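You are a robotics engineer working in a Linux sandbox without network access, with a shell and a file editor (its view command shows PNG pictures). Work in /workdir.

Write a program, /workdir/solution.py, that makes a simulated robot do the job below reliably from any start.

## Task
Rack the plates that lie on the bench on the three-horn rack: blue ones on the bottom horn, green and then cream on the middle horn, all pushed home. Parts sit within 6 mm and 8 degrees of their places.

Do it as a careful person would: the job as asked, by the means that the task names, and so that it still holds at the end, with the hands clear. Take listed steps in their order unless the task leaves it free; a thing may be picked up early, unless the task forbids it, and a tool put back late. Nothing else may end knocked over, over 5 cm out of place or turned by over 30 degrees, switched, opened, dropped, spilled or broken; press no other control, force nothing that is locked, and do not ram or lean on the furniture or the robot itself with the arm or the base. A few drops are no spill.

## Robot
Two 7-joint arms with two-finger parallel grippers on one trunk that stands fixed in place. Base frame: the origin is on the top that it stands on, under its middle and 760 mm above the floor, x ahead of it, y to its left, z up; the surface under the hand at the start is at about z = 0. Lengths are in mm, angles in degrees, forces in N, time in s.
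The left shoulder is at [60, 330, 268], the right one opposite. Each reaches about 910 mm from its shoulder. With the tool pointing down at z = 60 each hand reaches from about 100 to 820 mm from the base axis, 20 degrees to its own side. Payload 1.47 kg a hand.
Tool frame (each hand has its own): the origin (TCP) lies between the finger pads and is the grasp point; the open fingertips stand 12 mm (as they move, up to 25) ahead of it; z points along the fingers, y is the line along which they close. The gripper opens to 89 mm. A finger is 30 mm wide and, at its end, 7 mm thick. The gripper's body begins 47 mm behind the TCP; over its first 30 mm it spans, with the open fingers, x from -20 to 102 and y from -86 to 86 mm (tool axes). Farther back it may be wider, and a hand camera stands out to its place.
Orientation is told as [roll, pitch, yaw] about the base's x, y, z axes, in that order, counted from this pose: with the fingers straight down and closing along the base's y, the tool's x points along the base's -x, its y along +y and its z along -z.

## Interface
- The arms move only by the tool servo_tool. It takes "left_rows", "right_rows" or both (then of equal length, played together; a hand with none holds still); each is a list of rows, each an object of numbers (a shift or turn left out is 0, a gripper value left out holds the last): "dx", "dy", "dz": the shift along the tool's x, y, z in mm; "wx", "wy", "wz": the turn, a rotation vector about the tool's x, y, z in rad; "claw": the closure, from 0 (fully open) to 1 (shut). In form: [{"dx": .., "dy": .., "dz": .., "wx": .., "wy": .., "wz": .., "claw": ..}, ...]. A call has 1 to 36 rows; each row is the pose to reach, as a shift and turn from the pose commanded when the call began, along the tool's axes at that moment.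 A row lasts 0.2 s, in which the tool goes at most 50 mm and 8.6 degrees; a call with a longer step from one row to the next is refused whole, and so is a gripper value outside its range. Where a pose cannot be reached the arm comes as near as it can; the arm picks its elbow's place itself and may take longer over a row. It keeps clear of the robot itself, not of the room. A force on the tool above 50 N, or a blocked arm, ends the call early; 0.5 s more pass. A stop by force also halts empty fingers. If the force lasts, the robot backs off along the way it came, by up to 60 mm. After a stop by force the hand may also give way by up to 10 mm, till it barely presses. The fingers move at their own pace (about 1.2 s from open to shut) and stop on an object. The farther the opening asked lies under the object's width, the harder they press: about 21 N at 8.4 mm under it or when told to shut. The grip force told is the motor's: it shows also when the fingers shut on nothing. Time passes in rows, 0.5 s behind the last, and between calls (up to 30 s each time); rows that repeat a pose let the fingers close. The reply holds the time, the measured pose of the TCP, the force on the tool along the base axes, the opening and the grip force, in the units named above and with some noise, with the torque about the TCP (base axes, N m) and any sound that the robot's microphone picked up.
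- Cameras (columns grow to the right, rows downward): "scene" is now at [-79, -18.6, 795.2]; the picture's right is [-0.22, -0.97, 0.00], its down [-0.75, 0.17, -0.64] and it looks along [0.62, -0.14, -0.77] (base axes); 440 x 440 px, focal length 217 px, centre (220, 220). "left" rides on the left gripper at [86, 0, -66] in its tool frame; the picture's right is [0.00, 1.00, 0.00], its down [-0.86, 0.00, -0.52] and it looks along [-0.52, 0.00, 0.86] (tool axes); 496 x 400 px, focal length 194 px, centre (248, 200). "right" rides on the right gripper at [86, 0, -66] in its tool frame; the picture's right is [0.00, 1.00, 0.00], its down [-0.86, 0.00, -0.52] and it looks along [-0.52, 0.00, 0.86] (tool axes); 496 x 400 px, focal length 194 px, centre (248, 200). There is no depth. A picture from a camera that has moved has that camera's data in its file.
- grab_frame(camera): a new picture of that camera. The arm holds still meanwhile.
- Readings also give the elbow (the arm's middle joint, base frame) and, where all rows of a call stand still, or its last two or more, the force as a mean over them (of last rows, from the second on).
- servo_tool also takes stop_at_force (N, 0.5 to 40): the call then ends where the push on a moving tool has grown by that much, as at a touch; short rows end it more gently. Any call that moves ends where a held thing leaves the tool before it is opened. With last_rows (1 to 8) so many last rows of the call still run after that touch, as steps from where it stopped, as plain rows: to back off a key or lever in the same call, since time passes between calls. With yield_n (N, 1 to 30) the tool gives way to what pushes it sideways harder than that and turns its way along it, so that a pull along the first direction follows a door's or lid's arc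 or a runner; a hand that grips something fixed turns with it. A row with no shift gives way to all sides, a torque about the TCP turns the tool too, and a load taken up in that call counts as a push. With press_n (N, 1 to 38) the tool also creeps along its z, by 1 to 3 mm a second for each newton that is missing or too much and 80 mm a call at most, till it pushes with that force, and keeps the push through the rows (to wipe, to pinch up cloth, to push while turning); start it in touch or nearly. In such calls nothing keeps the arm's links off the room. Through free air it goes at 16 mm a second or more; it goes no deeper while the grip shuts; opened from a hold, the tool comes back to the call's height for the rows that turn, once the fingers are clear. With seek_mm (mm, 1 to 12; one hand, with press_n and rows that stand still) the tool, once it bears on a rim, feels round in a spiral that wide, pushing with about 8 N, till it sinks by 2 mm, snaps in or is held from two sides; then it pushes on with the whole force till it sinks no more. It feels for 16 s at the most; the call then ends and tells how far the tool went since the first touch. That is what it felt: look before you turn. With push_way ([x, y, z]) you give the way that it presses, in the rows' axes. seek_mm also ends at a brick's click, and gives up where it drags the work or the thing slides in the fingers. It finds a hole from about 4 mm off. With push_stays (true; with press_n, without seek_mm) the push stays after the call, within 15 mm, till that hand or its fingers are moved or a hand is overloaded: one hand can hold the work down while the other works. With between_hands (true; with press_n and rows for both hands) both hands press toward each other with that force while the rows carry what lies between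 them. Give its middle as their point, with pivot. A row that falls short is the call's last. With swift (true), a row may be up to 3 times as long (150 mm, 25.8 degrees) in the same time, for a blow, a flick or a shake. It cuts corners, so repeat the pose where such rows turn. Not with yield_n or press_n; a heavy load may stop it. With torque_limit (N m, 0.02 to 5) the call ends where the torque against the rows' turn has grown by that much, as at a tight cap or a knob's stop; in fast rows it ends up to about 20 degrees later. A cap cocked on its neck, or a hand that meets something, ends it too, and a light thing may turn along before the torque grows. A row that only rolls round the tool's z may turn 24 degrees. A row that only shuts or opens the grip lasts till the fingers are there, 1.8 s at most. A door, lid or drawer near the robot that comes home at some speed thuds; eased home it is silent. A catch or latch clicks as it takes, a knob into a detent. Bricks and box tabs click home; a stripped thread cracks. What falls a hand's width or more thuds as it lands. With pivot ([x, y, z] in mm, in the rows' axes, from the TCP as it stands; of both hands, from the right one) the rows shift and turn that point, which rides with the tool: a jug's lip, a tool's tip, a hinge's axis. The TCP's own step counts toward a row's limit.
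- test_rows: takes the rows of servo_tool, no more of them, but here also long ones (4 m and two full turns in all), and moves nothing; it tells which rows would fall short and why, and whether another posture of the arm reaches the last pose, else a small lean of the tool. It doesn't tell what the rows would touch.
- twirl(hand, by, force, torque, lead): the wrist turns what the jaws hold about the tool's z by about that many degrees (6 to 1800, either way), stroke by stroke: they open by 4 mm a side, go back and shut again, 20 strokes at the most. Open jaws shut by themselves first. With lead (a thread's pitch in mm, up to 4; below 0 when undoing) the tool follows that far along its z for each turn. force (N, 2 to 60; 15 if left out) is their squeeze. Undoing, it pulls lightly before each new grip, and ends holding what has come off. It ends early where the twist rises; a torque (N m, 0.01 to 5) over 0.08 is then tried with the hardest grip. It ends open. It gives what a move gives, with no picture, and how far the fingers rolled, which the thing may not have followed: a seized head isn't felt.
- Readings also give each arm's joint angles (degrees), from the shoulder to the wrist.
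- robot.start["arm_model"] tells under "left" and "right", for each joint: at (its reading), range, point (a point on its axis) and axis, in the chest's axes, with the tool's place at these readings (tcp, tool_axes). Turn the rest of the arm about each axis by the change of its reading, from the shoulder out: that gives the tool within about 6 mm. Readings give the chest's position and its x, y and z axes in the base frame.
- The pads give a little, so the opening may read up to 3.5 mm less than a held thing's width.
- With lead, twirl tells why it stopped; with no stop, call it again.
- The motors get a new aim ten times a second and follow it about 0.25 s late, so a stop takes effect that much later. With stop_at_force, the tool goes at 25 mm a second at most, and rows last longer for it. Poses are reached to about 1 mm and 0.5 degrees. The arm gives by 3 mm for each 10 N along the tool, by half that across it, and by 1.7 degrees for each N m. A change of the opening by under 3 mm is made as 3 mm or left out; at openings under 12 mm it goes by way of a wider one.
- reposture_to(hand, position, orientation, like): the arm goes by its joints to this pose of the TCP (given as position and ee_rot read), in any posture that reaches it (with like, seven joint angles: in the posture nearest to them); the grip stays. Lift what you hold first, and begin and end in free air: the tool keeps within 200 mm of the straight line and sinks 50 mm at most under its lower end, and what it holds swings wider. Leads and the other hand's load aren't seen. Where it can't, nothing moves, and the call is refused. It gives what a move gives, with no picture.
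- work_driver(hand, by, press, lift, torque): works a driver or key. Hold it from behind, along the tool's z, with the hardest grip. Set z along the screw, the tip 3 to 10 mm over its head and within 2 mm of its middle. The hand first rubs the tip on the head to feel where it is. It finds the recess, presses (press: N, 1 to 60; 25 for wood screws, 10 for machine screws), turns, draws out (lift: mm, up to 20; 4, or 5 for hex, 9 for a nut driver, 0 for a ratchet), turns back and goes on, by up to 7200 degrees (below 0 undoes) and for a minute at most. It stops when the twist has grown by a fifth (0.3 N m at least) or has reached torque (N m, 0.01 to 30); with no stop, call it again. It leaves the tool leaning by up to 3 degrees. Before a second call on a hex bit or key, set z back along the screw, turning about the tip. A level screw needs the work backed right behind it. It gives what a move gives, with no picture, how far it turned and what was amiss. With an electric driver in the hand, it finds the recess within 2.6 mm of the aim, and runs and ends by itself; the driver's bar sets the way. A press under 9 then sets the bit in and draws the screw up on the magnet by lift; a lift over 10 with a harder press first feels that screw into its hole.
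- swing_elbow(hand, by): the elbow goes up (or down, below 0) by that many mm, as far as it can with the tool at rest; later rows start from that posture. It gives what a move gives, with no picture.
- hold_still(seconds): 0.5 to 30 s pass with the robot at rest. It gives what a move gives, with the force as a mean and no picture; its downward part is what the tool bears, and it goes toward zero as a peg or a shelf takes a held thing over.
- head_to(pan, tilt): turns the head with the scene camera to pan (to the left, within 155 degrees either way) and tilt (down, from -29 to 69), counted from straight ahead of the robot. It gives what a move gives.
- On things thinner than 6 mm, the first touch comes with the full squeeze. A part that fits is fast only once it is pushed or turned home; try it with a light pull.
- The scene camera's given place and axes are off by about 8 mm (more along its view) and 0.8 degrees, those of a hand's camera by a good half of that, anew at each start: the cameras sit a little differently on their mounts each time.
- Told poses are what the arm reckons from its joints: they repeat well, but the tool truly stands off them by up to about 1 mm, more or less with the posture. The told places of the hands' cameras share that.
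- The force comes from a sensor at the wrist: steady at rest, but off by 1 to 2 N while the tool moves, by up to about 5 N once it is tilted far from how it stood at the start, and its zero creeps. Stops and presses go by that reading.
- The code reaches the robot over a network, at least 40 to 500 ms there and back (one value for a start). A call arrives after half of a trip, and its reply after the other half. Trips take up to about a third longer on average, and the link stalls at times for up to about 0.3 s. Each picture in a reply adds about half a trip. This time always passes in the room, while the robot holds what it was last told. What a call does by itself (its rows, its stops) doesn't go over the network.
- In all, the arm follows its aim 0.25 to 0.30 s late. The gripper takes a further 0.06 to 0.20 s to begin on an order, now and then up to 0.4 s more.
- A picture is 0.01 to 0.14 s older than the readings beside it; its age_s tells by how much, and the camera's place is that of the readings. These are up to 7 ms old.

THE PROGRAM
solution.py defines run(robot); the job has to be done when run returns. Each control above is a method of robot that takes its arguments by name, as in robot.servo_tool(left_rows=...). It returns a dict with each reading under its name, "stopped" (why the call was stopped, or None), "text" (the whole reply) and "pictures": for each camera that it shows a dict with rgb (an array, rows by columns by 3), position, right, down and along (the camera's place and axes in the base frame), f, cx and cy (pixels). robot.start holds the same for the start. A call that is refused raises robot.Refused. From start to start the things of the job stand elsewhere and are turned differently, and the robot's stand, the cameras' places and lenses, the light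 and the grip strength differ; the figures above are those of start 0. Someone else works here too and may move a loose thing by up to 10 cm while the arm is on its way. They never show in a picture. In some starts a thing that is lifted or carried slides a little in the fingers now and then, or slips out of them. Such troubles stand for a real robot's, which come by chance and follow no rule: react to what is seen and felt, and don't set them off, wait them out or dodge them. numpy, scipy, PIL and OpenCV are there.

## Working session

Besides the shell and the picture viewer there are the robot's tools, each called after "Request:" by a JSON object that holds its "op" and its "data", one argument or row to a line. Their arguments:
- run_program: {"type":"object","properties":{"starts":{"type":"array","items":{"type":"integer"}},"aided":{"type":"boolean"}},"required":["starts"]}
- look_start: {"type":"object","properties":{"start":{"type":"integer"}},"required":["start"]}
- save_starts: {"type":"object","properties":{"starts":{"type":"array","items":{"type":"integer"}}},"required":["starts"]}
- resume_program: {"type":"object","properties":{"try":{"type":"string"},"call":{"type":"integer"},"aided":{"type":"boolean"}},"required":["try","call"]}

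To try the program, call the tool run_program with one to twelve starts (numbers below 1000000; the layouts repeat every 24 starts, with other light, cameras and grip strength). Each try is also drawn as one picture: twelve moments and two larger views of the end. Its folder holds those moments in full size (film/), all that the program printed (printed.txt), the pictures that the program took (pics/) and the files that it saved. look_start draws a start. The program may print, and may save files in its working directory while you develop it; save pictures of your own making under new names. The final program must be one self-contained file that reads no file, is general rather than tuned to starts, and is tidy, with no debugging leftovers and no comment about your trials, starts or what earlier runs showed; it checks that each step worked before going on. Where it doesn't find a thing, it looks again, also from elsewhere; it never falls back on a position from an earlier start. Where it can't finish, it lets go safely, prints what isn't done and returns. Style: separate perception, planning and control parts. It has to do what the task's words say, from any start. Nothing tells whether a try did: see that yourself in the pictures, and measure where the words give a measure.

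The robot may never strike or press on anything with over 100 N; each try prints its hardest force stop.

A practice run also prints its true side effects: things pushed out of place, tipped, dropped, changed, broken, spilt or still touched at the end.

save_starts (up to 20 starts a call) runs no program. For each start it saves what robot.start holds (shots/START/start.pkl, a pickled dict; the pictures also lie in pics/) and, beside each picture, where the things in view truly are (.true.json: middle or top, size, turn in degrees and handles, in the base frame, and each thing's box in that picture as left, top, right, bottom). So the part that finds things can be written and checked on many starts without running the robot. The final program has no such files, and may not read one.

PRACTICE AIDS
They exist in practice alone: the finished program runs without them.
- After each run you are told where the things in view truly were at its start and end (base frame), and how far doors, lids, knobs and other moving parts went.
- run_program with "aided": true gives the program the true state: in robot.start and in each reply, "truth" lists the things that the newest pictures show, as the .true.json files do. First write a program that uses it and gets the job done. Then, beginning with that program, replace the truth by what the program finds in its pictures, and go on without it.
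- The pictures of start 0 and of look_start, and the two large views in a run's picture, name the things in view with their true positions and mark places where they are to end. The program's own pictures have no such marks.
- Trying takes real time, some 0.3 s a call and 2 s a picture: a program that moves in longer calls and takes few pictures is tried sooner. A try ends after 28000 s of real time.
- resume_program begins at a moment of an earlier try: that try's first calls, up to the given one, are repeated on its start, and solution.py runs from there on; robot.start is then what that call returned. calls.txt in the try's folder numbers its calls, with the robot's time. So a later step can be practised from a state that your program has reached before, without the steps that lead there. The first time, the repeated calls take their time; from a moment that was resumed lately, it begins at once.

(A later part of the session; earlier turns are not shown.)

```bash
cd /workdir && ls && wc -l src/*.py solution.py && cat build.sh && cat src/x_fault.py && cat src/x_dev.py
```

```text
ana.py
build.sh
buildx.sh
calls.log
carve.py
colstat.py
dev.py
e1.py
e2.py
e3.py
e4.py
e5.py
endpics.py
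geo.py
kin.py
lib0.py
mont.py
moved.py
pics
runs
shots
sol_037_dev.py
solution.py
src
src_v1
src_v2
start0
t1.py
t10.py
t11.py
t12.py
t13.py
t14.py
t15.py
t16.py
t17.py
t18.py
t19.py
t2.py
t20.py
t21.py
t22.py
t23.py
t24.py
t25.py
t26.py
t27.py
t28.py
t29.py
t3.py
t4.py
t5.py
t6.py
t7.py
t8.py
t9.py
   259 src/a_base.py
   114 src/b_rack.py
   159 src/b_sight.py
   255 src/c_plan.py
   230 src/c_ways.py
   130 src/d_body.py
    31 src/dbg.py
   505 src/e_job.py
    12 src/expgeo.py
     1 src/model0.py
    33 src/x_aided.py
    28 src/x_ajob.py
    20 src/x_carve.py
    31 src/x_dev.py
    16 src/x_exp.py
    41 src/x_fault.py
     1 src/x_p.py
    35 src/x_prep.py
    17 src/x_tol.py
  1762 solution.py
  3680 total
cd /workdir; P="src/a_base.py src/b_sight.py src/b_rack.py src/c_plan.py src/c_ways.py src/d_body.py src/e_job.py"
python3 - $P <<'F'
import sys
open('solution.py','w').write('\n\n\n'.join(open(p).read().strip('\n') for p in sys.argv[1:])+'\n')
F
[ -n "$1" ] && { echo >> solution.py; cat src/dbg.py >> solution.py; for x in "$@"; do cat src/$x.py >> solution.py; done; }
python3 -c "import ast;ast.parse(open('solution.py').read())"
# development only: injected faults, chosen by a hash of the start posture
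FAULT={}
class FHands(Hands):
    count={}
    def due(s,name,kind):
        k=(name,kind.name); s.count[k]=s.count.get(k,0)+1
        hit=s.count[k] in FAULT.get(k,())
        if hit: LOG0('@@ FAULT',k,s.count[k])
        return hit
    def carry(s,hand,way,speed):
        kind=s.holds[hand].kind
        super().carry(hand,way,speed)
        tag={('left',150):'flat',('left',120):'upright',('right',130):'horn'}.get((hand,speed))
        if tag and s.due(tag,kind):
            s.body.grip(hand,89); s.body.rest(2); s.body.grip(hand,0); s.check_hold(hand)
    def thread(s,kind,horn):
        if s.due('thread',kind): raise Setback('injected threading failure')
        super().thread(kind,horn)
    def present(s,plate,others):
        if s.due('moved',plate.kind): plate.xy=plate.xy+[-50,50]
        super().present(plate,others)
    def ferry(s,plate,others):
        if s.due('stack',plate.kind):
            global ferrying_track
            old=ferrying_track; o=min((o for o in others),key=lambda o:np.linalg.norm(o.xy-[470,60])); g=o.xy+[0,-0.75*(o.kind.radius+plate.kind.radius)]
            ferrying_track=lambda *a:[plate.xy,(plate.xy+g)/2,g]; s.lower=lambda h,gr:(Hands.lower(s,h,gr),True)[1]
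            try: return super().ferry(plate,others)
            finally: ferrying_track=old; del s.lower
        super().ferry(plate,others)
class FScout(Scout):
    def rough_views(s):
        if FAULT.get('far'): return ([view] for view in s.views_from("left", FAR_SIGHTINGS))
        return super().rough_views()
Hands,Scout=FHands,FScout
PLANS=[{('thread','blue'):(1,),('thread','green'):(2,),('thread','cream'):(1,),('moved','blue'):(3,),'far':1},
       {('flat','blue'):(1,),('flat','green'):(1,),('flat','cream'):(2,)},
       {('stack','blue'):(1,),('stack','green'):(1,),('stack','cream'):(1,),'far':1},
       {('upright','blue'):(2,),('upright','green'):(1,),('upright','cream'):(1,)}]
_run1=run
def run(robot):
    k=int(round(abs(robot.start['right_position'][2])*10))%len(PLANS); FAULT.update(PLANS[k]); print('plan',k); _run1(robot)


import pickle, traceback
_plain_run = run
class DScout(Scout):
    log=[]
    def view(s,camera,above_fingers=True):
        v=super().view(camera,above_fingers); r=s.body.robot
        s.log.append(dict(n=r.n,cam=camera,tag='band' if not above_fingers else '',truth=r.truth,mount=s.mounts[camera].copy(),pose={h:(s.body.pose(h).p,s.body.pose(h).R) for h in OTHER}))
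        pickle.dump(s.log,open('log.pkl','wb')); return v
    def set_rack(s,rack,spare=0.0):
        super().set_rack(rack,spare); LOG0('@@ rack',rack.frame.p,round(rack.yaw,2),[(h.count,round(float(h.seat),1)) for h in rack.horns.values()])
        if not spare: LOG0('@@ mounts',s.mounts['left'].round(2).tolist(),s.mounts['right'].round(2).tolist())
    def survey(s,thorough=False):
        p=super().survey(thorough); LOG0('@@ survey',thorough,[(q.kind.name[0],*np.round(q.xy).astype(int).tolist()) for q in p]); return p
    def offset_of(s,plate,hand):
        o=super().offset_of(plate,hand); LOG0('@@ hover',hand,plate.kind.name,plate.xy,o[1],'offset',o[0]); return o
    def plate_in_hand(s,kind):
        h=super().plate_in_hand(kind); LOG0('@@ held',kind.name,'slip',s.body.pose('right').R@(h-pinched_middle(kind))); return h
class DHands(Hands):
    def push(s,kind,horn,depth,slack,limit):
        r=super().push(kind,horn,depth,slack,limit); LOG0('@@ push',kind.name,'aim',round(depth,1),'reached',np.round(r,1)); return r
_fsf=find_stack_face
def find_stack_face(v,k,h):
    d=_fsf(v,k,h); LOG0('@@ face',k.name,d if d is None else round(d-h.seat,1)); return d
class DAim(Aim):
    def learn(s,offset,passed):
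        LOG0('@@ aim',offset.tolist(),bool(passed)); super().learn(offset,passed)
Scout,Hands,Aim=DScout,DHands,DAim
def run(robot):
    _plain_run(Spy(robot))
```

```bash
cd /workdir && cat src/e_job.py
```

```text
# ======================================================================================
# Control: looking round
# ======================================================================================


class Scout:
    """Takes the cameras to where they see, and keeps their mounts and the rack's place."""

    HEIGHT_NOISE = 7.0      # a plate that seems to lie higher lies on another; one that seems lower is misread

    def __init__(self, body):
        self.body = body
        self.mounts = {camera: np.zeros(6) for camera in ("left", "right", "scene")}
        self.rack = None

    def view(self, camera, above_fingers=True):
        return View(self.body.picture(camera), self.mounts[camera], above_fingers and camera != "scene")

    def views_from(self, hand, poses):
        """Views from those of these poses that the hand can reach."""
        views = []
        for pose in poses:
            with suppress(OutOfReach):
                self.body.approach(hand, [[pose]])
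                self.body.rest()
                views.append(self.view(hand))
        return views

    def park(self):
        """Takes both hands, open, to their lookouts over the bench."""
        for hand in OTHER:
            if not self.body.pose(hand).is_at(LOOKOUT[hand]):
                self.body.approach(hand, [[LOOKOUT[hand]]])
            if self.body.opening(hand) < 25:
                self.body.grip(hand, FULL_OPENING)

    def set_rack(self, rack, spare=0.0):
        self.rack, self.body.room = rack, Room(rack, spare)

    def rough_views(self):
        """Sets of views in which to seek the rack: by the head, and then by the left hand."""
        for pan in (-60, -85, -35):
            views = []
            for tilt in (25, 55):
                self.body.turn_head(pan, tilt)
                views.append(self.view("scene"))
            yield views
        yield from ([view] for view in self.views_from("left", FAR_SIGHTINGS))

    def locate_rack(self):
        rack = next(filter(None, map(find_rack, self.rough_views())), None)
        if rack is None:
            raise Setback("the rack is not to be seen")
        self.set_rack(rack, spare=12)

    def calibrate_hands(self):
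        for hand in OTHER:
            views = self.views_from(hand, CALIBRATION_POSES[hand] + [LOOKOUT[hand]])
            for leeway in (25.0, 3.0):
                self.mounts[hand][:] = calibrate(views, leeway)

    def measure_rack(self):
        views = []
        for sightings, reaches, spare in ((top_sightings, (20, 14, 9, 5, 3), 4), (horn_sightings, (6, 3, 2), 0)):
            new = self.views_from("right", sightings(self.rack))
            if not new:
                raise Setback("the right hand cannot look at the rack")
            views += new
            rack, agreement = fit_rack(views, self.rack, reaches, CALIBRATED_MOUNT)
            if agreement < 0.45:
                raise Setback("the rack does not show where it was thought to stand")
            self.set_rack(rack, spare)

    def prepare(self):
        self.locate_rack()
        self.park()
        self.calibrate_hands()
        self.measure_rack()

    def survey(self, thorough=False):
        """The plates on the bench, each as the nearest camera sees it."""
        self.park()
        views = [self.view(hand) for hand in OTHER]
        if thorough:
            for hand in OTHER:
                views += self.views_from(hand, SEARCH_POSES[hand])
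                self.park()
        seen = [(np.linalg.norm(plate.centre - view.eye().p), plate) for view in views for plate in find_plates(view)]
        plates = []
        for _, plate in sorted(seen, key=lambda item: item[0]):
            if not any(plate.is_near(known, 40) for known in plates):
                plates.append(plate)
        return plates

    def offset_of(self, plate, hand):
        """Looks from close by how far the plate lies from where it was thought to be, and whether it lies flat."""
        same = [seen for seen in find_plates(self.view(hand)) if seen.is_near(plate, 20)]
        if not same:
            raise Setback(f"the {plate.kind.name} plate is not where it was")
        seen = same[0]
        if seen.lift < -self.HEIGHT_NOISE:
            return np.zeros(3), False
        return np.r_[seen.xy - plate.xy, seen.lift if seen.lift > self.HEIGHT_NOISE else 0.0], True

    def plate_in_hand(self, kind):
        """Looks where the middle of the pinched plate is, in the right tool's frame."""
        self.body.rest()
        tool = self.body.pose("right")
        centre = find_held_plate(self.view("right", above_fingers=False), kind, tool.point(pinched_middle(kind)),
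                                 tool.R[:, 1])
        if centre is None:
            raise Setback("the plate does not show between the fingers")
        return (centre - tool.p) @ tool.R

    def sees_home(self, kind):
        """Looks whether the outermost plate on its horn, which is of this kind, sits at its place."""
        horn = self.rack.horns[kind.horn]
        for pose in stack_sightings(kind, horn):
            for view in self.views_from("right", [pose]):
                depth = find_stack_face(view, kind, horn)
                if depth is not None:
                    return depth > horn.seat - 5.5
        return False


# ======================================================================================
# Control: handling one plate
# ======================================================================================


@dataclass
class Hold:
    """What a hand holds, and the poses through which it has come with it."""
    kind: Kind
    by_ring: bool
    trail: list

    @property
    def width(self):
        return ring_width(self.kind) if self.by_ring else self.kind.thickness


class Hands:
    """The steps that take a plate from the bench to its place, and back if they fail."""

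    def __init__(self, body, scout):
        self.body, self.scout = body, scout
        self.holds = {}
        self.engaged = set()        # hands whose fingers are at a plate
        self.presented = []         # the left hand's last trail to the handover
        self.aims = {kind.horn: Aim() for kind in KINDS}

    # ---- holding and carrying

    def holding(self, hand):
        hold = self.holds.get(hand)
        if hold and not -4.5 < self.body.opening(hand) - hold.width < 3.0:
            del self.holds[hand]
        return self.holds.get(hand)

    def check_hold(self, hand):
        if not self.holding(hand):
            raise Setback(f"the {hand} hand does not hold the plate")

    def seize(self, hand, kind, by_ring, pose, speed):
        """Slides the open fingers to this pose and shuts them on the plate."""
        self.engaged.add(hand)
        if self.body.feel(hand, [pose], 5.5, speed):
            raise Setback(f"a finger of the {hand} hand met something")
        self.body.grip(hand, 0)
        self.holds[hand] = Hold(kind, by_ring, [pose])
        self.check_hold(hand)

    def withdraw(self, hand, distance=80.0):
        """Lets go of what is between the fingers and backs them out."""
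        body = self.body
        if body.opening(hand) > 3 and body.squeezing(hand):
            body.grip(hand, body.opening(hand) + 18)
        self.holds.pop(hand, None)
        body.glide(hand, [body.pose(hand).back(distance)], 80)
        self.engaged.discard(hand)

    def move(self, hand, pose, speed):
        """Takes the held plate to this pose, and goes on if it only slides in the fingers."""
        body = self.body
        for _ in range(3):
            arrived, slid = body.glide(hand, [pose], speed), body.lost_touch()
            if not arrived:
                body.rest(1.0)
            self.check_hold(hand)
            if not slid:
                break
        if not arrived or np.linalg.norm(body.pose(hand).p - pose.p) > 20:
            raise Setback(f"the {hand} hand was held up on its way")

    def carry(self, hand, way, speed):
        for pose in way:
            self.move(hand, pose, speed)
            self.holds[hand].trail.append(pose)

    def carry_back(self, hand):
        """Takes the held plate back along its trail, all but the last stretch; returns where it was gripped."""
        trail = self.holds[hand].trail
        while len(trail) > 1:
            self.move(hand, trail[-1], 100)
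            trail.pop()
        return trail[0]

    def lower(self, hand, grip):
        """Lowers a plate held by its ring until it rests; tells whether that is on the bench."""
        blocked = self.body.feel(hand, [grip], self.holds[hand].kind.weight + 14, 20)
        return self.body.pose(hand).p[2] < grip.p[2] + (8 if blocked else 12)

    # ---- from the bench

    def check_reach(self, hand, plate):
        if np.linalg.norm(plate.xy - self.body.arms[hand].shoulder[:2]) > plate.kind.reach:
            raise OutOfReach("the plate is too far to be lifted")

    def lift(self, hand, plate, grip, lifted):
        """From over the plate: looks where just it lies, grips its ring and lifts it."""
        self.body.grip(hand, ring_opening(plate.kind))
        offset, flat = self.scout.offset_of(plate, hand)
        if not flat:
            raise Setback(f"the {plate.kind.name} plate does not lie flat")
        self.body.glide(hand, [grip.moved(offset + 32 * Z)])
        self.seize(hand, plate.kind, True, grip.moved(offset), 15)
        self.carry(hand, [lifted.moved(offset)], 80)

    def nearest(self, plate):
        return min(OTHER, key=lambda hand: np.linalg.norm(self.body.arms[hand].shoulder[:2] - plate.xy))

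    def drag(self, plate, others, swerve):
        """Draws the plate a little way by its hole, at most swerve degrees off the handiest way."""
        body, hand = self.body, self.nearest(plate)
        body.grip(hand, 0)
        _, hook, drawn, _ = body.approach(hand, [
            dragging_way(plate, others, body.room, body.arms[hand].shoulder, self.scout.rack, swerve, lean, flip)
            for lean in (5, 15, 25, 35) for flip in (1, -1)])
        offset, _ = self.scout.offset_of(plate, hand)
        body.glide(hand, [hook.moved(offset + 42 * Z)])
        self.engaged.add(hand)
        if body.feel(hand, [hook.moved(offset)], 5.5, 15):
            offset[2] = body.pose(hand).p[2] - hook.p[2]
        body.feel(hand, [drawn.moved(offset)], plate.kind.weight + 15, 15)
        self.withdraw(hand, 70)

    def ferry(self, plate, others):
        """Carries the plate to where the left hand can lift it."""
        body, hand = self.body, self.nearest(plate)
        self.check_reach(hand, plate)
        track = ferrying_track(plate, others, body.room, np.array([arm.shoulder for arm in body.arms.values()]))
        _, _, grip, lifted, *carried, down, _ = body.approach(hand, [
            ferrying_way(plate.kind, track, bearing, flip, body.arms[hand].shoulder, self.scout.rack)
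            for bearing in free_bearings(plate, others, body.room) for flip in (1, -1)])
        self.lift(hand, plate, grip, lifted)
        self.carry(hand, carried, 150)
        if not self.lower(hand, down):
            raise Setback("the plate came down on something")
        self.withdraw(hand, 90)

    def bring_nearer(self, plate, others):
        try:
            self.ferry(plate, others)
        except OutOfReach:
            self.drag(plate, others, swerve=75)

    def present(self, plate, others):
        """The left hand lifts the plate and stands it upright."""
        body = self.body
        self.check_reach("left", plate)
        _, grip, lifted, flat, upright, _ = body.approach("left", [
            lifting_way(plate, bearing, flip) for bearing in free_bearings(plate, others, body.room) for flip in (1, -1)])
        self.lift("left", plate, grip, lifted)
        self.carry("left", [flat], 150)
        self.carry("left", [upright], 120)
        self.presented = self.holds["left"].trail

    # ---- to the horn

    def hang(self, kind, horn):
        """The right hand pinches the presented plate, takes it over and hangs it on the horn."""
        body = self.body
        body.grip("right", 50)
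        _, take, *carried = body.approach("right", [hanging_way(kind, horn)], hand_margin=-10)[:5]
        self.check_hold("left")
        body.glide("right", [take.back(80)])
        self.seize("right", kind, False, take, 25)
        self.withdraw("left", 90)
        self.carry("right", carried, 130)
        self.thread(kind, horn)
        self.withdraw("right")
        body.glide("right", [body.pose("right").moved(70 * horn.axis)], 100)

    def thread(self, kind, horn):
        """Threads the pinched plate on the horn; where it catches on the tip, it tries again a little aside."""
        body, aim, R = self.body, self.aims[kind.horn], pinch(kind, horn.tip, horn.axis).R

        def with_middle_at(depth):
            return Pose(horn.at(depth) + offset @ [horn.left, horn.up] - R @ held, R)

        offset, held = aim.best(), self.scout.plate_in_hand(kind)
        for _ in range(24):
            body.glide("right", [with_middle_at(-kind.thickness / 2 - 12)], 50)
            self.check_hold("right")
            held = self.scout.plate_in_hand(kind)
            body.glide("right", [with_middle_at(-kind.thickness / 2 - 6)], 30)
            body.feel("right", [with_middle_at(threading_depth(horn))], 10, 12)
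            self.check_hold("right")
            depth = horn.depth_of(body.pose("right").point(held))
            aim.learn(offset, passed=depth > 0)
            if depth > kind.thickness / 2 + 6:
                return
            body.glide("right", [with_middle_at(-kind.thickness / 2 - 6)], 30)
            offset = aim.best()
        raise Setback("the plate does not go on the horn")

    def push(self, kind, horn, depth, slack, limit):
        """Pushes the plate's face to this depth, at the last in small steps.

        It ends early where the plate bears within slack of that, or jams with the limit's force before. Returns the
        depth reached and the greatest load."""
        body = self.body
        if abs(body.opening("right") - PUSH_OPENING) > 3:
            body.grip("right", PUSH_OPENING)
        body.room.solids.append(horn.load(15, horn.seat, kind.radius))
        before, astride, _ = body.approach("right", [pushing_way(kind, horn)], hand_margin=-np.inf)
        body.glide("right", [before])
        body.rest()
        idle, most = body.force("right"), 0.0
        body.feel("right", [astride], 10)
        for _ in range(50):
            reached = horn.depth_of(body.pose("right").point(PUSH_POINT))
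            short, load = depth - reached, (body.force("right") - idle) @ horn.axis
            most = max(most, load)
            if short < 0 or load > (0.7 * kind.weight + 8 if short < slack else limit):
                break
            if short > slack + 12 and load < 20:
                body.glide("right", [pushing(kind, horn, depth - slack - 2)], 40)
            else:
                give = 0.25 * max(0.0, 0.5 * kind.weight - load)
                body.nudge("right", -min(2.0, max(0.4, 0.6 * short) + give) * horn.axis)
        body.glide("right", [astride, before], 120)
        return reached, most

    def push_home(self, kind, horn):
        """Pushes the plate along the horn; tells whether it came home.

        The first plate on a horn goes on until it bears, which tells where the others belong. These are brought to
        within a fraction of a millimetre of the stack, so that the hand does not squeeze it."""
        home = horn.seat - kind.thickness
        aim, slack, tolerance = (home - 0.3 - 0.45 * horn.count, 1.5, 1.5) if horn.count else (home + 8, 14.0, 12.0)
        greatest = 0.0
        for limit in (0.7 * kind.weight + 14, 38, 38):
            reached, load = persist(lambda: self.push(kind, horn, aim, slack, limit))
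            greatest = max(greatest, load)
            if reached > aim - tolerance:
                break
        if greatest < 0.25 * kind.weight:
            raise Setback("the plate is not on the horn")
        horn.seat = home if horn.count and reached > aim - tolerance else reached
        horn.count += 1
        self.scout.set_rack(self.scout.rack)
        return reached > aim - tolerance

    # ---- back to the bench

    def hand_back(self):
        """The right hand brings its plate back to the handover, where the left takes it by its ring again."""
        kind = self.holds["right"].kind
        if not self.holding("left"):
            if "left" in self.engaged:
                self.withdraw("left", 60)
            held = pinched_middle(kind)
            with suppress(Setback):
                held = self.scout.plate_in_hand(kind)
            take = self.carry_back("right")
            self.move("right", Pose(HANDOVER - take.R @ held, take.R), 100)
            self.body.rest()
            sag = self.body.pose("right").point(held) - HANDOVER
            self.seize("left", kind, True, self.presented[-1].moved(sag), 25)
            self.holds["left"].trail = self.presented
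        self.withdraw("right", 110)

    def clear(self):
        """Lays down what the hands hold where it was taken from, and backs the fingers out."""
        self.body.rest(1.0)
        if self.holding("right") and not self.holds["right"].by_ring:
            self.hand_back()
        for hand in ("right", "left"):
            if self.holding(hand):
                self.lower(hand, self.carry_back(hand))
            if hand in self.engaged:
                self.withdraw(hand)

    def let_go(self):
        """Lowers whatever is still held until something bears it, and opens the hand."""
        for hand in OTHER:
            if self.holding(hand):
                now = self.body.pose(hand)
                self.body.feel(hand, [now.moved(-now.p[2] * Z)], self.holds[hand].kind.weight + 6)
                self.withdraw(hand)


# ======================================================================================
# The job
# ======================================================================================


class Job:
    """Racks the plates kind by kind, and keeps count."""

    ROUNDS = 70             # of looking and moving a plate
    TRIES = 4               # at a plate that lies in one place

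    def __init__(self, robot):
        self.body = Body(robot)
        self.scout = Scout(self.body)
        self.hands = Hands(self.body, self.scout)
        self.plates, self.tried, self.faults = [], [], []
        self.racked, self.total = dict.fromkeys(KINDS, 0), dict.fromkeys(KINDS, 0)

    def lying(self, kind):
        return [plate for plate in self.plates if plate.kind is kind]

    def survey(self, thorough=False):
        self.plates = persist(lambda: self.scout.survey(thorough))
        for kind in KINDS:
            self.total[kind] = max(self.total[kind], self.racked[kind] + len(self.lying(kind)))

    def tries_at(self, plate):
        return sum(plate.is_near(tried, 25) for tried in self.tried)

    def next_plate(self, kind):
        """The handiest plate of this kind that is still worth a try, or None."""
        self.survey()
        if not self.lying(kind):
            self.survey(thorough=True)
        shoulder = self.body.arms["left"].shoulder[:2]
        return min((plate for plate in self.lying(kind) if self.tries_at(plate) < self.TRIES), default=None,
                   key=lambda plate: (self.tries_at(plate), np.linalg.norm(plate.xy - shoulder)))

    def advance(self, plate):
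        """Racks the plate, or first draws it free or brings it nearer if the left hand cannot lift it where it lies."""
        kind, horn = plate.kind, self.scout.rack.horns[plate.kind.horn]
        others = [other for other in self.plates if other is not plate]
        if self.tries_at(plate) == (0 if any(map(plate.overlaps, others)) else 2):
            self.hands.drag(plate, others, swerve=180)
            self.tried.append(plate)
            return
        try:
            self.hands.present(plate, others)
        except OutOfReach:
            self.hands.bring_nearer(plate, others)
            return
        self.hands.hang(kind, horn)
        if not self.hands.push_home(kind, horn):
            self.faults.append(f"a {kind.name} plate is on its horn but not home")
        self.racked[kind] += 1

    def inspect(self, kind):
        """Looks whether the plates of this kind have stayed home, and pushes them once more if not."""
        horn = self.scout.rack.horns[kind.horn]
        if not self.scout.sees_home(kind):
            with suppress(Setback):
                self.hands.push(kind, horn, horn.seat - 3.5, 1.5, 38)
            self.scout.set_rack(self.scout.rack)
            if not self.scout.sees_home(kind):
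                self.faults.append(f"the {kind.name} plates are not seen to be home")

    def work(self):
        persist(self.scout.prepare)
        rounds = iter(range(self.ROUNDS))
        for kind in KINDS:
            if any(self.lying(earlier) for earlier in KINDS[:KINDS.index(kind)] if earlier.horn == kind.horn):
                raise Setback(f"the {kind.name} plates have to wait for those that go on before them")
            for _, plate in zip(rounds, iter(lambda: self.next_plate(kind), None)):
                try:
                    self.advance(plate)
                except Setback as setback:
                    print(f"Starting over: {setback}.")
                    self.tried.append(plate)
                    persist(self.hands.clear)
            if self.racked[kind]:
                persist(lambda: self.inspect(kind))

    def finish(self):
        """Leaves the hands empty and clear, and tells what is done and what is not."""
        for step in (self.hands.clear, self.hands.let_go, self.scout.park):
            with suppress(Setback):
                step()
        self.faults += [f"{self.total[kind] - self.racked[kind]} of the {kind.name} plates not racked"
                        for kind in KINDS if self.racked[kind] < self.total[kind]]
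        self.faults += [f"no {kind.name} plate was racked" for kind in KINDS if not self.total[kind]]
        counts = ", ".join(f"{self.racked[kind]} {kind.name}" for kind in KINDS)
        print(f"Racked {counts}." + "".join(f"\nNot done: {fault}." for fault in self.faults))


def run(robot):
    job = Job(robot)
    try:
        job.work()
    except Setback as setback:
        job.faults.append(str(setback))
    job.finish()
```

```bash
cd /workdir && cat src/a_base.py src/d_body.py
```

```text
"""Rack the weight plates: blue on the bottom horn, green and then cream on the middle horn.

A plate that lies flat is lifted with one finger in its hole and one on its rim. The left hand
stands it upright, the right hand takes it over by its faces, threads it on the horn and pushes
it home with a finger on either side of the horn. Lengths are in mm, forces in N.
"""
from contextlib import suppress
from copy import copy
from dataclasses import dataclass

import cv2
import numpy as np
from scipy.ndimage import gaussian_filter, gaussian_filter1d, map_coordinates
from scipy.optimize import least_squares
from scipy.spatial.transform import Rotation

# ======================================================================================
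# The parts and small geometry helpers
# ======================================================================================


@dataclass(frozen=True)
class Kind:
    """One size of plate."""
    name: str
    radius: float
    thickness: float
    weight: float
    horn: str
    pinch: float        # how far from its middle the faces are pinched
    reach: float        # how far from its shoulder an arm can lift it
    tint: tuple         # weights of red, green and blue that set it off from the bench
    hue: tuple          # and those that set it off from a light wall, too


BLUE = Kind("blue", 95.0, 19.0, 19.6, "bottom", 74.0, 590.0, (-0.9, 0.0, 1.0), (-0.9, 0.0, 1.0))
GREEN = Kind("green", 80.0, 15.0, 9.8, "middle", 60.0, 750.0, (-0.45, 1.0, -0.45), (-0.5, 1.0, -0.5))
CREAM = Kind("cream", 67.5, 12.5, 4.9, "middle", 54.0, 750.0, (0.6, 0.2, -0.5), (0.4, 0.6, -1.0))
KINDS = (BLUE, GREEN, CREAM)        # in racking order

HOLE_RADIUS = 25.5
RIM_EDGE = 4.3                      # radius of the rim's round edges
PAD_IN_HOLE = 20.9                  # from the hole's middle to a finger pad that lies against its wall
FULL_OPENING = 89.0
CAMERA = np.array([86.0, 0.0, -66.0])      # in the tool frame

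X, Y, Z = np.eye(3)
TOOL_DOWN = np.diag([-1.0, 1.0, -1.0])


def unit(v):
    v = np.asarray(v, float)
    return v / np.linalg.norm(v, axis=-1, keepdims=True)


def turn(axis, degrees):
    return Rotation.from_rotvec(unit(axis) * np.radians(degrees)).as_matrix()


def level(degrees):
    """The level unit vector with this bearing."""
    return turn(Z, degrees) @ X


def bearing_of(v):
    return np.degrees(np.arctan2(v[1], v[0]))


def tool_axes(z, y):
    """Tool orientation with the fingers along z, closing along y."""
    z = unit(z)
    y = unit(y - z * (y @ z))
    return np.column_stack([np.cross(y, z), y, z])


def fingertip(opening):
    """How far the fingertips stand ahead of the TCP."""
    return float(np.interp(opening, [0, 20, 40, 62, 75, 89], [25.0, 25.0, 23.8, 20.6, 17.2, 12.0]))


@dataclass(frozen=True)
class Pose:
    p: np.ndarray
    R: np.ndarray

    def moved(self, shift):
        return Pose(self.p + shift, self.R)

    def back(self, distance):
        return self.moved(-distance * self.R[:, 2])

    def point(self, local):
        return self.p + self.R @ np.asarray(local, float)

    def towards(self, other, share):
        twist = Rotation.from_matrix(self.R.T @ other.R).as_rotvec()
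        return Pose(self.p + share * (other.p - self.p), self.R @ Rotation.from_rotvec(share * twist).as_matrix())

    def angle_to(self, other):
        return np.degrees(Rotation.from_matrix(self.R.T @ other.R).magnitude())

    def is_at(self, other):
        return np.linalg.norm(self.p - other.p) < 10 and self.angle_to(other) < 5


def sweep(way, step, angle):
    """The poses along a chain of poses, without its first, at most step and angle apart."""
    poses = []
    for a, b in zip(way, way[1:]):
        count = max(1, int(np.ceil(max(np.linalg.norm(b.p - a.p) / step, a.angle_to(b) / angle))))
        poses += [a.towards(b, (k + 1) / count) for k in range(count)]
    return poses


@dataclass(frozen=True)
class Disc:
    """A cylinder with round edges: a plate, a stack of plates or a horn."""
    centre: np.ndarray
    axis: np.ndarray
    radius: float
    length: float
    edge: float = RIM_EDGE

    def distance(self, points):
        along = (points - self.centre) @ self.axis
        across = np.linalg.norm(points - self.centre - along[..., None] * self.axis, axis=-1) - self.radius
        along = np.abs(along) - self.length / 2
        return np.hypot(np.maximum(along, 0), np.maximum(across, 0)) + np.minimum(np.maximum(along, across), 0)

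    def outline(self, eye, count=90):
        """Points and outward normals along its silhouette, as seen from there."""
        offset = eye - self.centre
        toward = unit(offset - (offset @ self.axis) * self.axis + 1e-6 * np.cross(self.axis, [1, 2, 3]))
        beside = np.cross(self.axis, toward)
        inner, half = self.radius - self.edge, self.length / 2 - self.edge
        angles = np.linspace(0, 2 * np.pi, count, endpoint=False)[:, None]
        radial = np.cos(angles) * toward + np.sin(angles) * beside
        points, normals = [], []
        for face in (self.axis, -self.axis):
            core = self.centre + inner * radial + half * face
            up, out = (core - eye) @ face, np.einsum("na,na->n", core - eye, radial)
            spread = np.arccos(-np.minimum(1, self.edge / np.hypot(up, out)))
            for slope in (np.arctan2(up, out) + spread, np.arctan2(up, out) - spread):
                keep = (np.cos(slope) >= 0) & (np.sin(slope) >= 0)
                normals.append((np.cos(slope)[:, None] * radial + np.sin(slope)[:, None] * face)[keep])
                points.append(core[keep] + self.edge * normals[-1])
        if offset @ toward > self.radius:
            cosine = self.radius / (offset @ toward)
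            along = np.linspace(-half, half, int(count * half / (np.pi * self.radius)) + 2)[:, None]
            for side in (1, -1):
                normal = cosine * toward + side * np.sqrt(1 - cosine ** 2) * beside
                normals.append(np.tile(normal, (len(along), 1)))
                points.append(self.centre + self.radius * normal + along * self.axis)
        return np.vstack(points), np.vstack(normals)


@dataclass(frozen=True)
class Box:
    frame: Pose
    low: np.ndarray
    high: np.ndarray

    def distance(self, points):
        local = (points - self.frame.p) @ self.frame.R
        out = np.maximum(self.low - local, local - self.high)
        return np.linalg.norm(np.maximum(out, 0), axis=-1) + np.minimum(out.max(axis=-1), 0)


@dataclass(eq=False)
class Plate:
    """A plate that lies on the bench; xy is its middle, lift how much higher it seems to lie."""
    kind: Kind
    xy: np.ndarray
    lift: float = 0.0

    @property
    def centre(self):
        return np.array([*self.xy, self.kind.thickness / 2 + self.lift])

    @property
    def disc(self):
        return Disc(self.centre, Z, self.kind.radius, self.kind.thickness)

    def is_near(self, other, distance):
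        return self.kind is other.kind and np.linalg.norm(self.xy - other.xy) < distance

    def overlaps(self, other):
        return np.linalg.norm(self.xy - other.xy) < self.kind.radius + other.kind.radius - 10


@dataclass
class Horn:
    tip: np.ndarray
    axis: np.ndarray        # from the post to the tip
    seat: float             # how far behind the tip the next plate's back comes to rest
    count: int = 0          # plates racked on it

    RADIUS = 23.8
    LENGTH = 175.0          # from the tip to the post
    SAG = 2.0               # of a hanging plate's middle

    def at(self, depth):
        return self.tip - depth * self.axis

    def depth_of(self, point):
        return (self.tip - point) @ self.axis

    @property
    def disc(self):
        return Disc(self.at(self.LENGTH / 2), self.axis, self.RADIUS, self.LENGTH, edge=6.0)

    def load(self, start, end, radius):
        """Plates that hang between these depths."""
        return Disc(self.at((start + end) / 2) - self.SAG * Z, self.axis, radius, end - start)

    @property
    def left(self):
        return unit(np.cross(Z, self.axis))

    @property
    def up(self):
        return np.cross(self.axis, self.left)


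class Rack:
    """Its frame lies on the bench under the horn tips, with x along the horns."""

    TIP_HEIGHT = {"bottom": 154.4, "middle": 394.3, "top": 610.0}
    SEAT = {"bottom": 132.0, "middle": 158.0, "top": 121.0}
    LOAD = {"bottom": (95.0, 115.0), "middle": (80.0, 40.0), "top": (88.0, 88.0)}     # radii before and behind that
    RISE = 3.0
    POST_TOP = np.array([-207.0, 0.0, 765.0])
    POST_WIDTH = 74.0

    def __init__(self, xy, yaw=0.0):
        self.frame, self.yaw = Pose(np.array([*xy, 0.0]), turn(Z, yaw)), yaw
        axis = self.frame.R @ turn(Y, -self.RISE) @ X
        self.horns = {name: Horn(self.frame.point([0, 0, z]), axis, self.SEAT[name])
                      for name, z in self.TIP_HEIGHT.items()}


class Setback(Exception):
    """A step did not work out."""


class OutOfReach(Setback):
    """An arm has no way to do a step."""


def persist(step, tries=3):
    for remaining in reversed(range(tries)):
        try:
            return step()
        except Setback as setback:
            if not remaining:
                raise
            print(f"Trying again: {setback}.")


# ======================================================================================
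# Control: the robot's motions
# ======================================================================================

OTHER = {"left": "right", "right": "left"}


class Body:
    """The robot's controls in terms of poses, with the latest readings."""

    ROWS = 36
    HOP = 50.0              # most degrees that a joint turns in one change of posture

    def __init__(self, robot):
        self.robot, self.reading = robot, dict(robot.start)
        self.arms = {hand: Arm(robot.start, hand) for hand in OTHER}
        self.room = Room()
        self.rng = np.random.default_rng(0)

    def pose(self, hand):
        R = Rotation.from_euler("xyz", self.reading[f"{hand}_ee_rot"], degrees=True).as_matrix() @ TOOL_DOWN
        return Pose(np.array(self.reading[f"{hand}_position"]), R)

    def joints(self, hand):
        return np.array(self.reading[f"{hand}_joint angles"])

    def opening(self, hand):
        return self.reading[f"{hand}_finger_gap"]

    def force(self, hand):
        return np.array(self.reading[f"{hand}_contact_force"])

    def squeezing(self, hand):
        return self.reading[f"{hand}_grip_force"] > 4

    def lost_touch(self):
        """Whether the last call ended because a thing came away from the fingers."""
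        return "left the tool" in (self.reading["stopped"] or "")

    def picture(self, camera):
        return self.robot.grab_frame(camera=camera)["pictures"][camera]

    def turn_head(self, pan, tilt):
        self.reading.update(self.robot.head_to(pan=pan, tilt=tilt))

    def rest(self, seconds=0.5):
        self.reading.update(self.robot.hold_still(seconds=seconds))

    def _play(self, hand, rows, **options):
        """Plays the rows; tells whether they ran to their end."""
        try:
            self.reading.update(self.robot.servo_tool(**{f"{hand}_rows": rows}, **options))
        except self.robot.Refused as refusal:
            raise Setback(f"a move of the {hand} hand was refused ({refusal})") from refusal
        return not self.reading["stopped"]

    def _rows(self, hand, poses):
        now = self.pose(hand)
        return [dict(zip(("dx", "dy", "dz", "wx", "wy", "wz"),
                         map(float, [*(pose.p - now.p) @ now.R, *Rotation.from_matrix(now.R.T @ pose.R).as_rotvec()])))
                for pose in poses]

    def grip(self, hand, opening):
        """Opens or shuts the fingers to this width; 0 squeezes."""
        return self._play(hand, [{"claw": float(np.clip(1 - opening / FULL_OPENING, 0, 1))}] * 2)

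    def glide(self, hand, way, speed=150.0, **options):
        """Takes the tool through these poses with a soft start and stop; tells whether it got there."""
        step = speed * 0.2
        ahead = sweep([self.pose(hand)] + list(way), step / 4, min(8.0, step / 5) / 4)
        while ahead:
            most = 4 * (self.ROWS - 6)
            count = int(np.ceil(len(ahead) / np.ceil(len(ahead) / most)))
            part, ahead = ahead[:count], ahead[count:]
            picks, at = [], 0
            while at < count:
                at += min(4, len(picks) + 1, max(1, int(np.sqrt(2 * (count - at)))), count - at)
                picks.append(part[at - 1])
            if not self._play(hand, self._rows(hand, picks), **options):
                return False
        return True

    def feel(self, hand, way, force, speed=25.0):
        """Goes slowly through these poses until the push has grown by this force; tells whether it did."""
        way = [self.pose(hand)] + list(way)
        length = sum(np.linalg.norm(b.p - a.p) for a, b in zip(way, way[1:]))
        ahead = sweep(way, np.clip(length / (self.ROWS - len(way)), speed * 0.2, 40), 7.0)
        return not all(self._play(hand, self._rows(hand, ahead[at:at + self.ROWS]), stop_at_force=float(force))
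                       for at in range(0, len(ahead), self.ROWS))

    def nudge(self, hand, shift):
        """Shifts the tool's aim a little, on top of whatever it presses with, and lets it settle."""
        local = shift @ self.pose(hand).R
        return self._play(hand, [dict(zip(("dx", "dy", "dz"), map(float, share * local))) for share in (0.5, 1, 1, 1)])

    def _hop(self, hand, q):
        pose = self.arms[hand].pose(q)
        angles = Rotation.from_matrix(pose.R @ TOOL_DOWN).as_euler("xyz", degrees=True)
        self.reading.update(self.robot.reposture_to(hand=hand, position=pose.p.tolist(),
                                                    orientation=angles.tolist(), like=q.tolist()))

    def _repose(self, hand, path):
        """Takes the arm through these postures by its joints, as far as it keeps to them."""
        for a, b in zip(path, path[1:]):
            for q in np.linspace(a, b, int(np.ceil(np.abs(b - a).max() / self.HOP)) + 1)[1:]:
                before = self.joints(hand)
                try:
                    self._hop(hand, q)
                    if self.reading["stopped"]:
                        self._hop(hand, before)
                        raise Setback(f"something blocks the {hand} arm")
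                except self.robot.Refused:
                    return
                planned, reached = self.arms[hand].balls(np.array([q, self.joints(hand)]), Arm.hand_balls(0))[0]
                if np.linalg.norm(planned - reached, axis=1).max() > 25:
                    return

    def approach(self, hand, ways, hand_margin=10.0):
        """Brings the empty hand to the start of the handiest of these ways, in a posture that can follow it."""
        for _ in range(5):
            planner = Planner(self.arms[hand], self.room, self.arms[OTHER[hand]], self.joints(OTHER[hand]),
                              self.opening(hand), self.rng, hand_margin)
            choice = planner.choose(ways, self.joints(hand))
            if choice is None:
                break
            way, path = choice
            self._repose(hand, path)
            if self.pose(hand).is_at(way[0]) and np.isfinite(planner.rate(self.joints(hand)[None], way, slack=7)[0]):
                return way
        raise OutOfReach(f"the {hand} arm has no free way")
```

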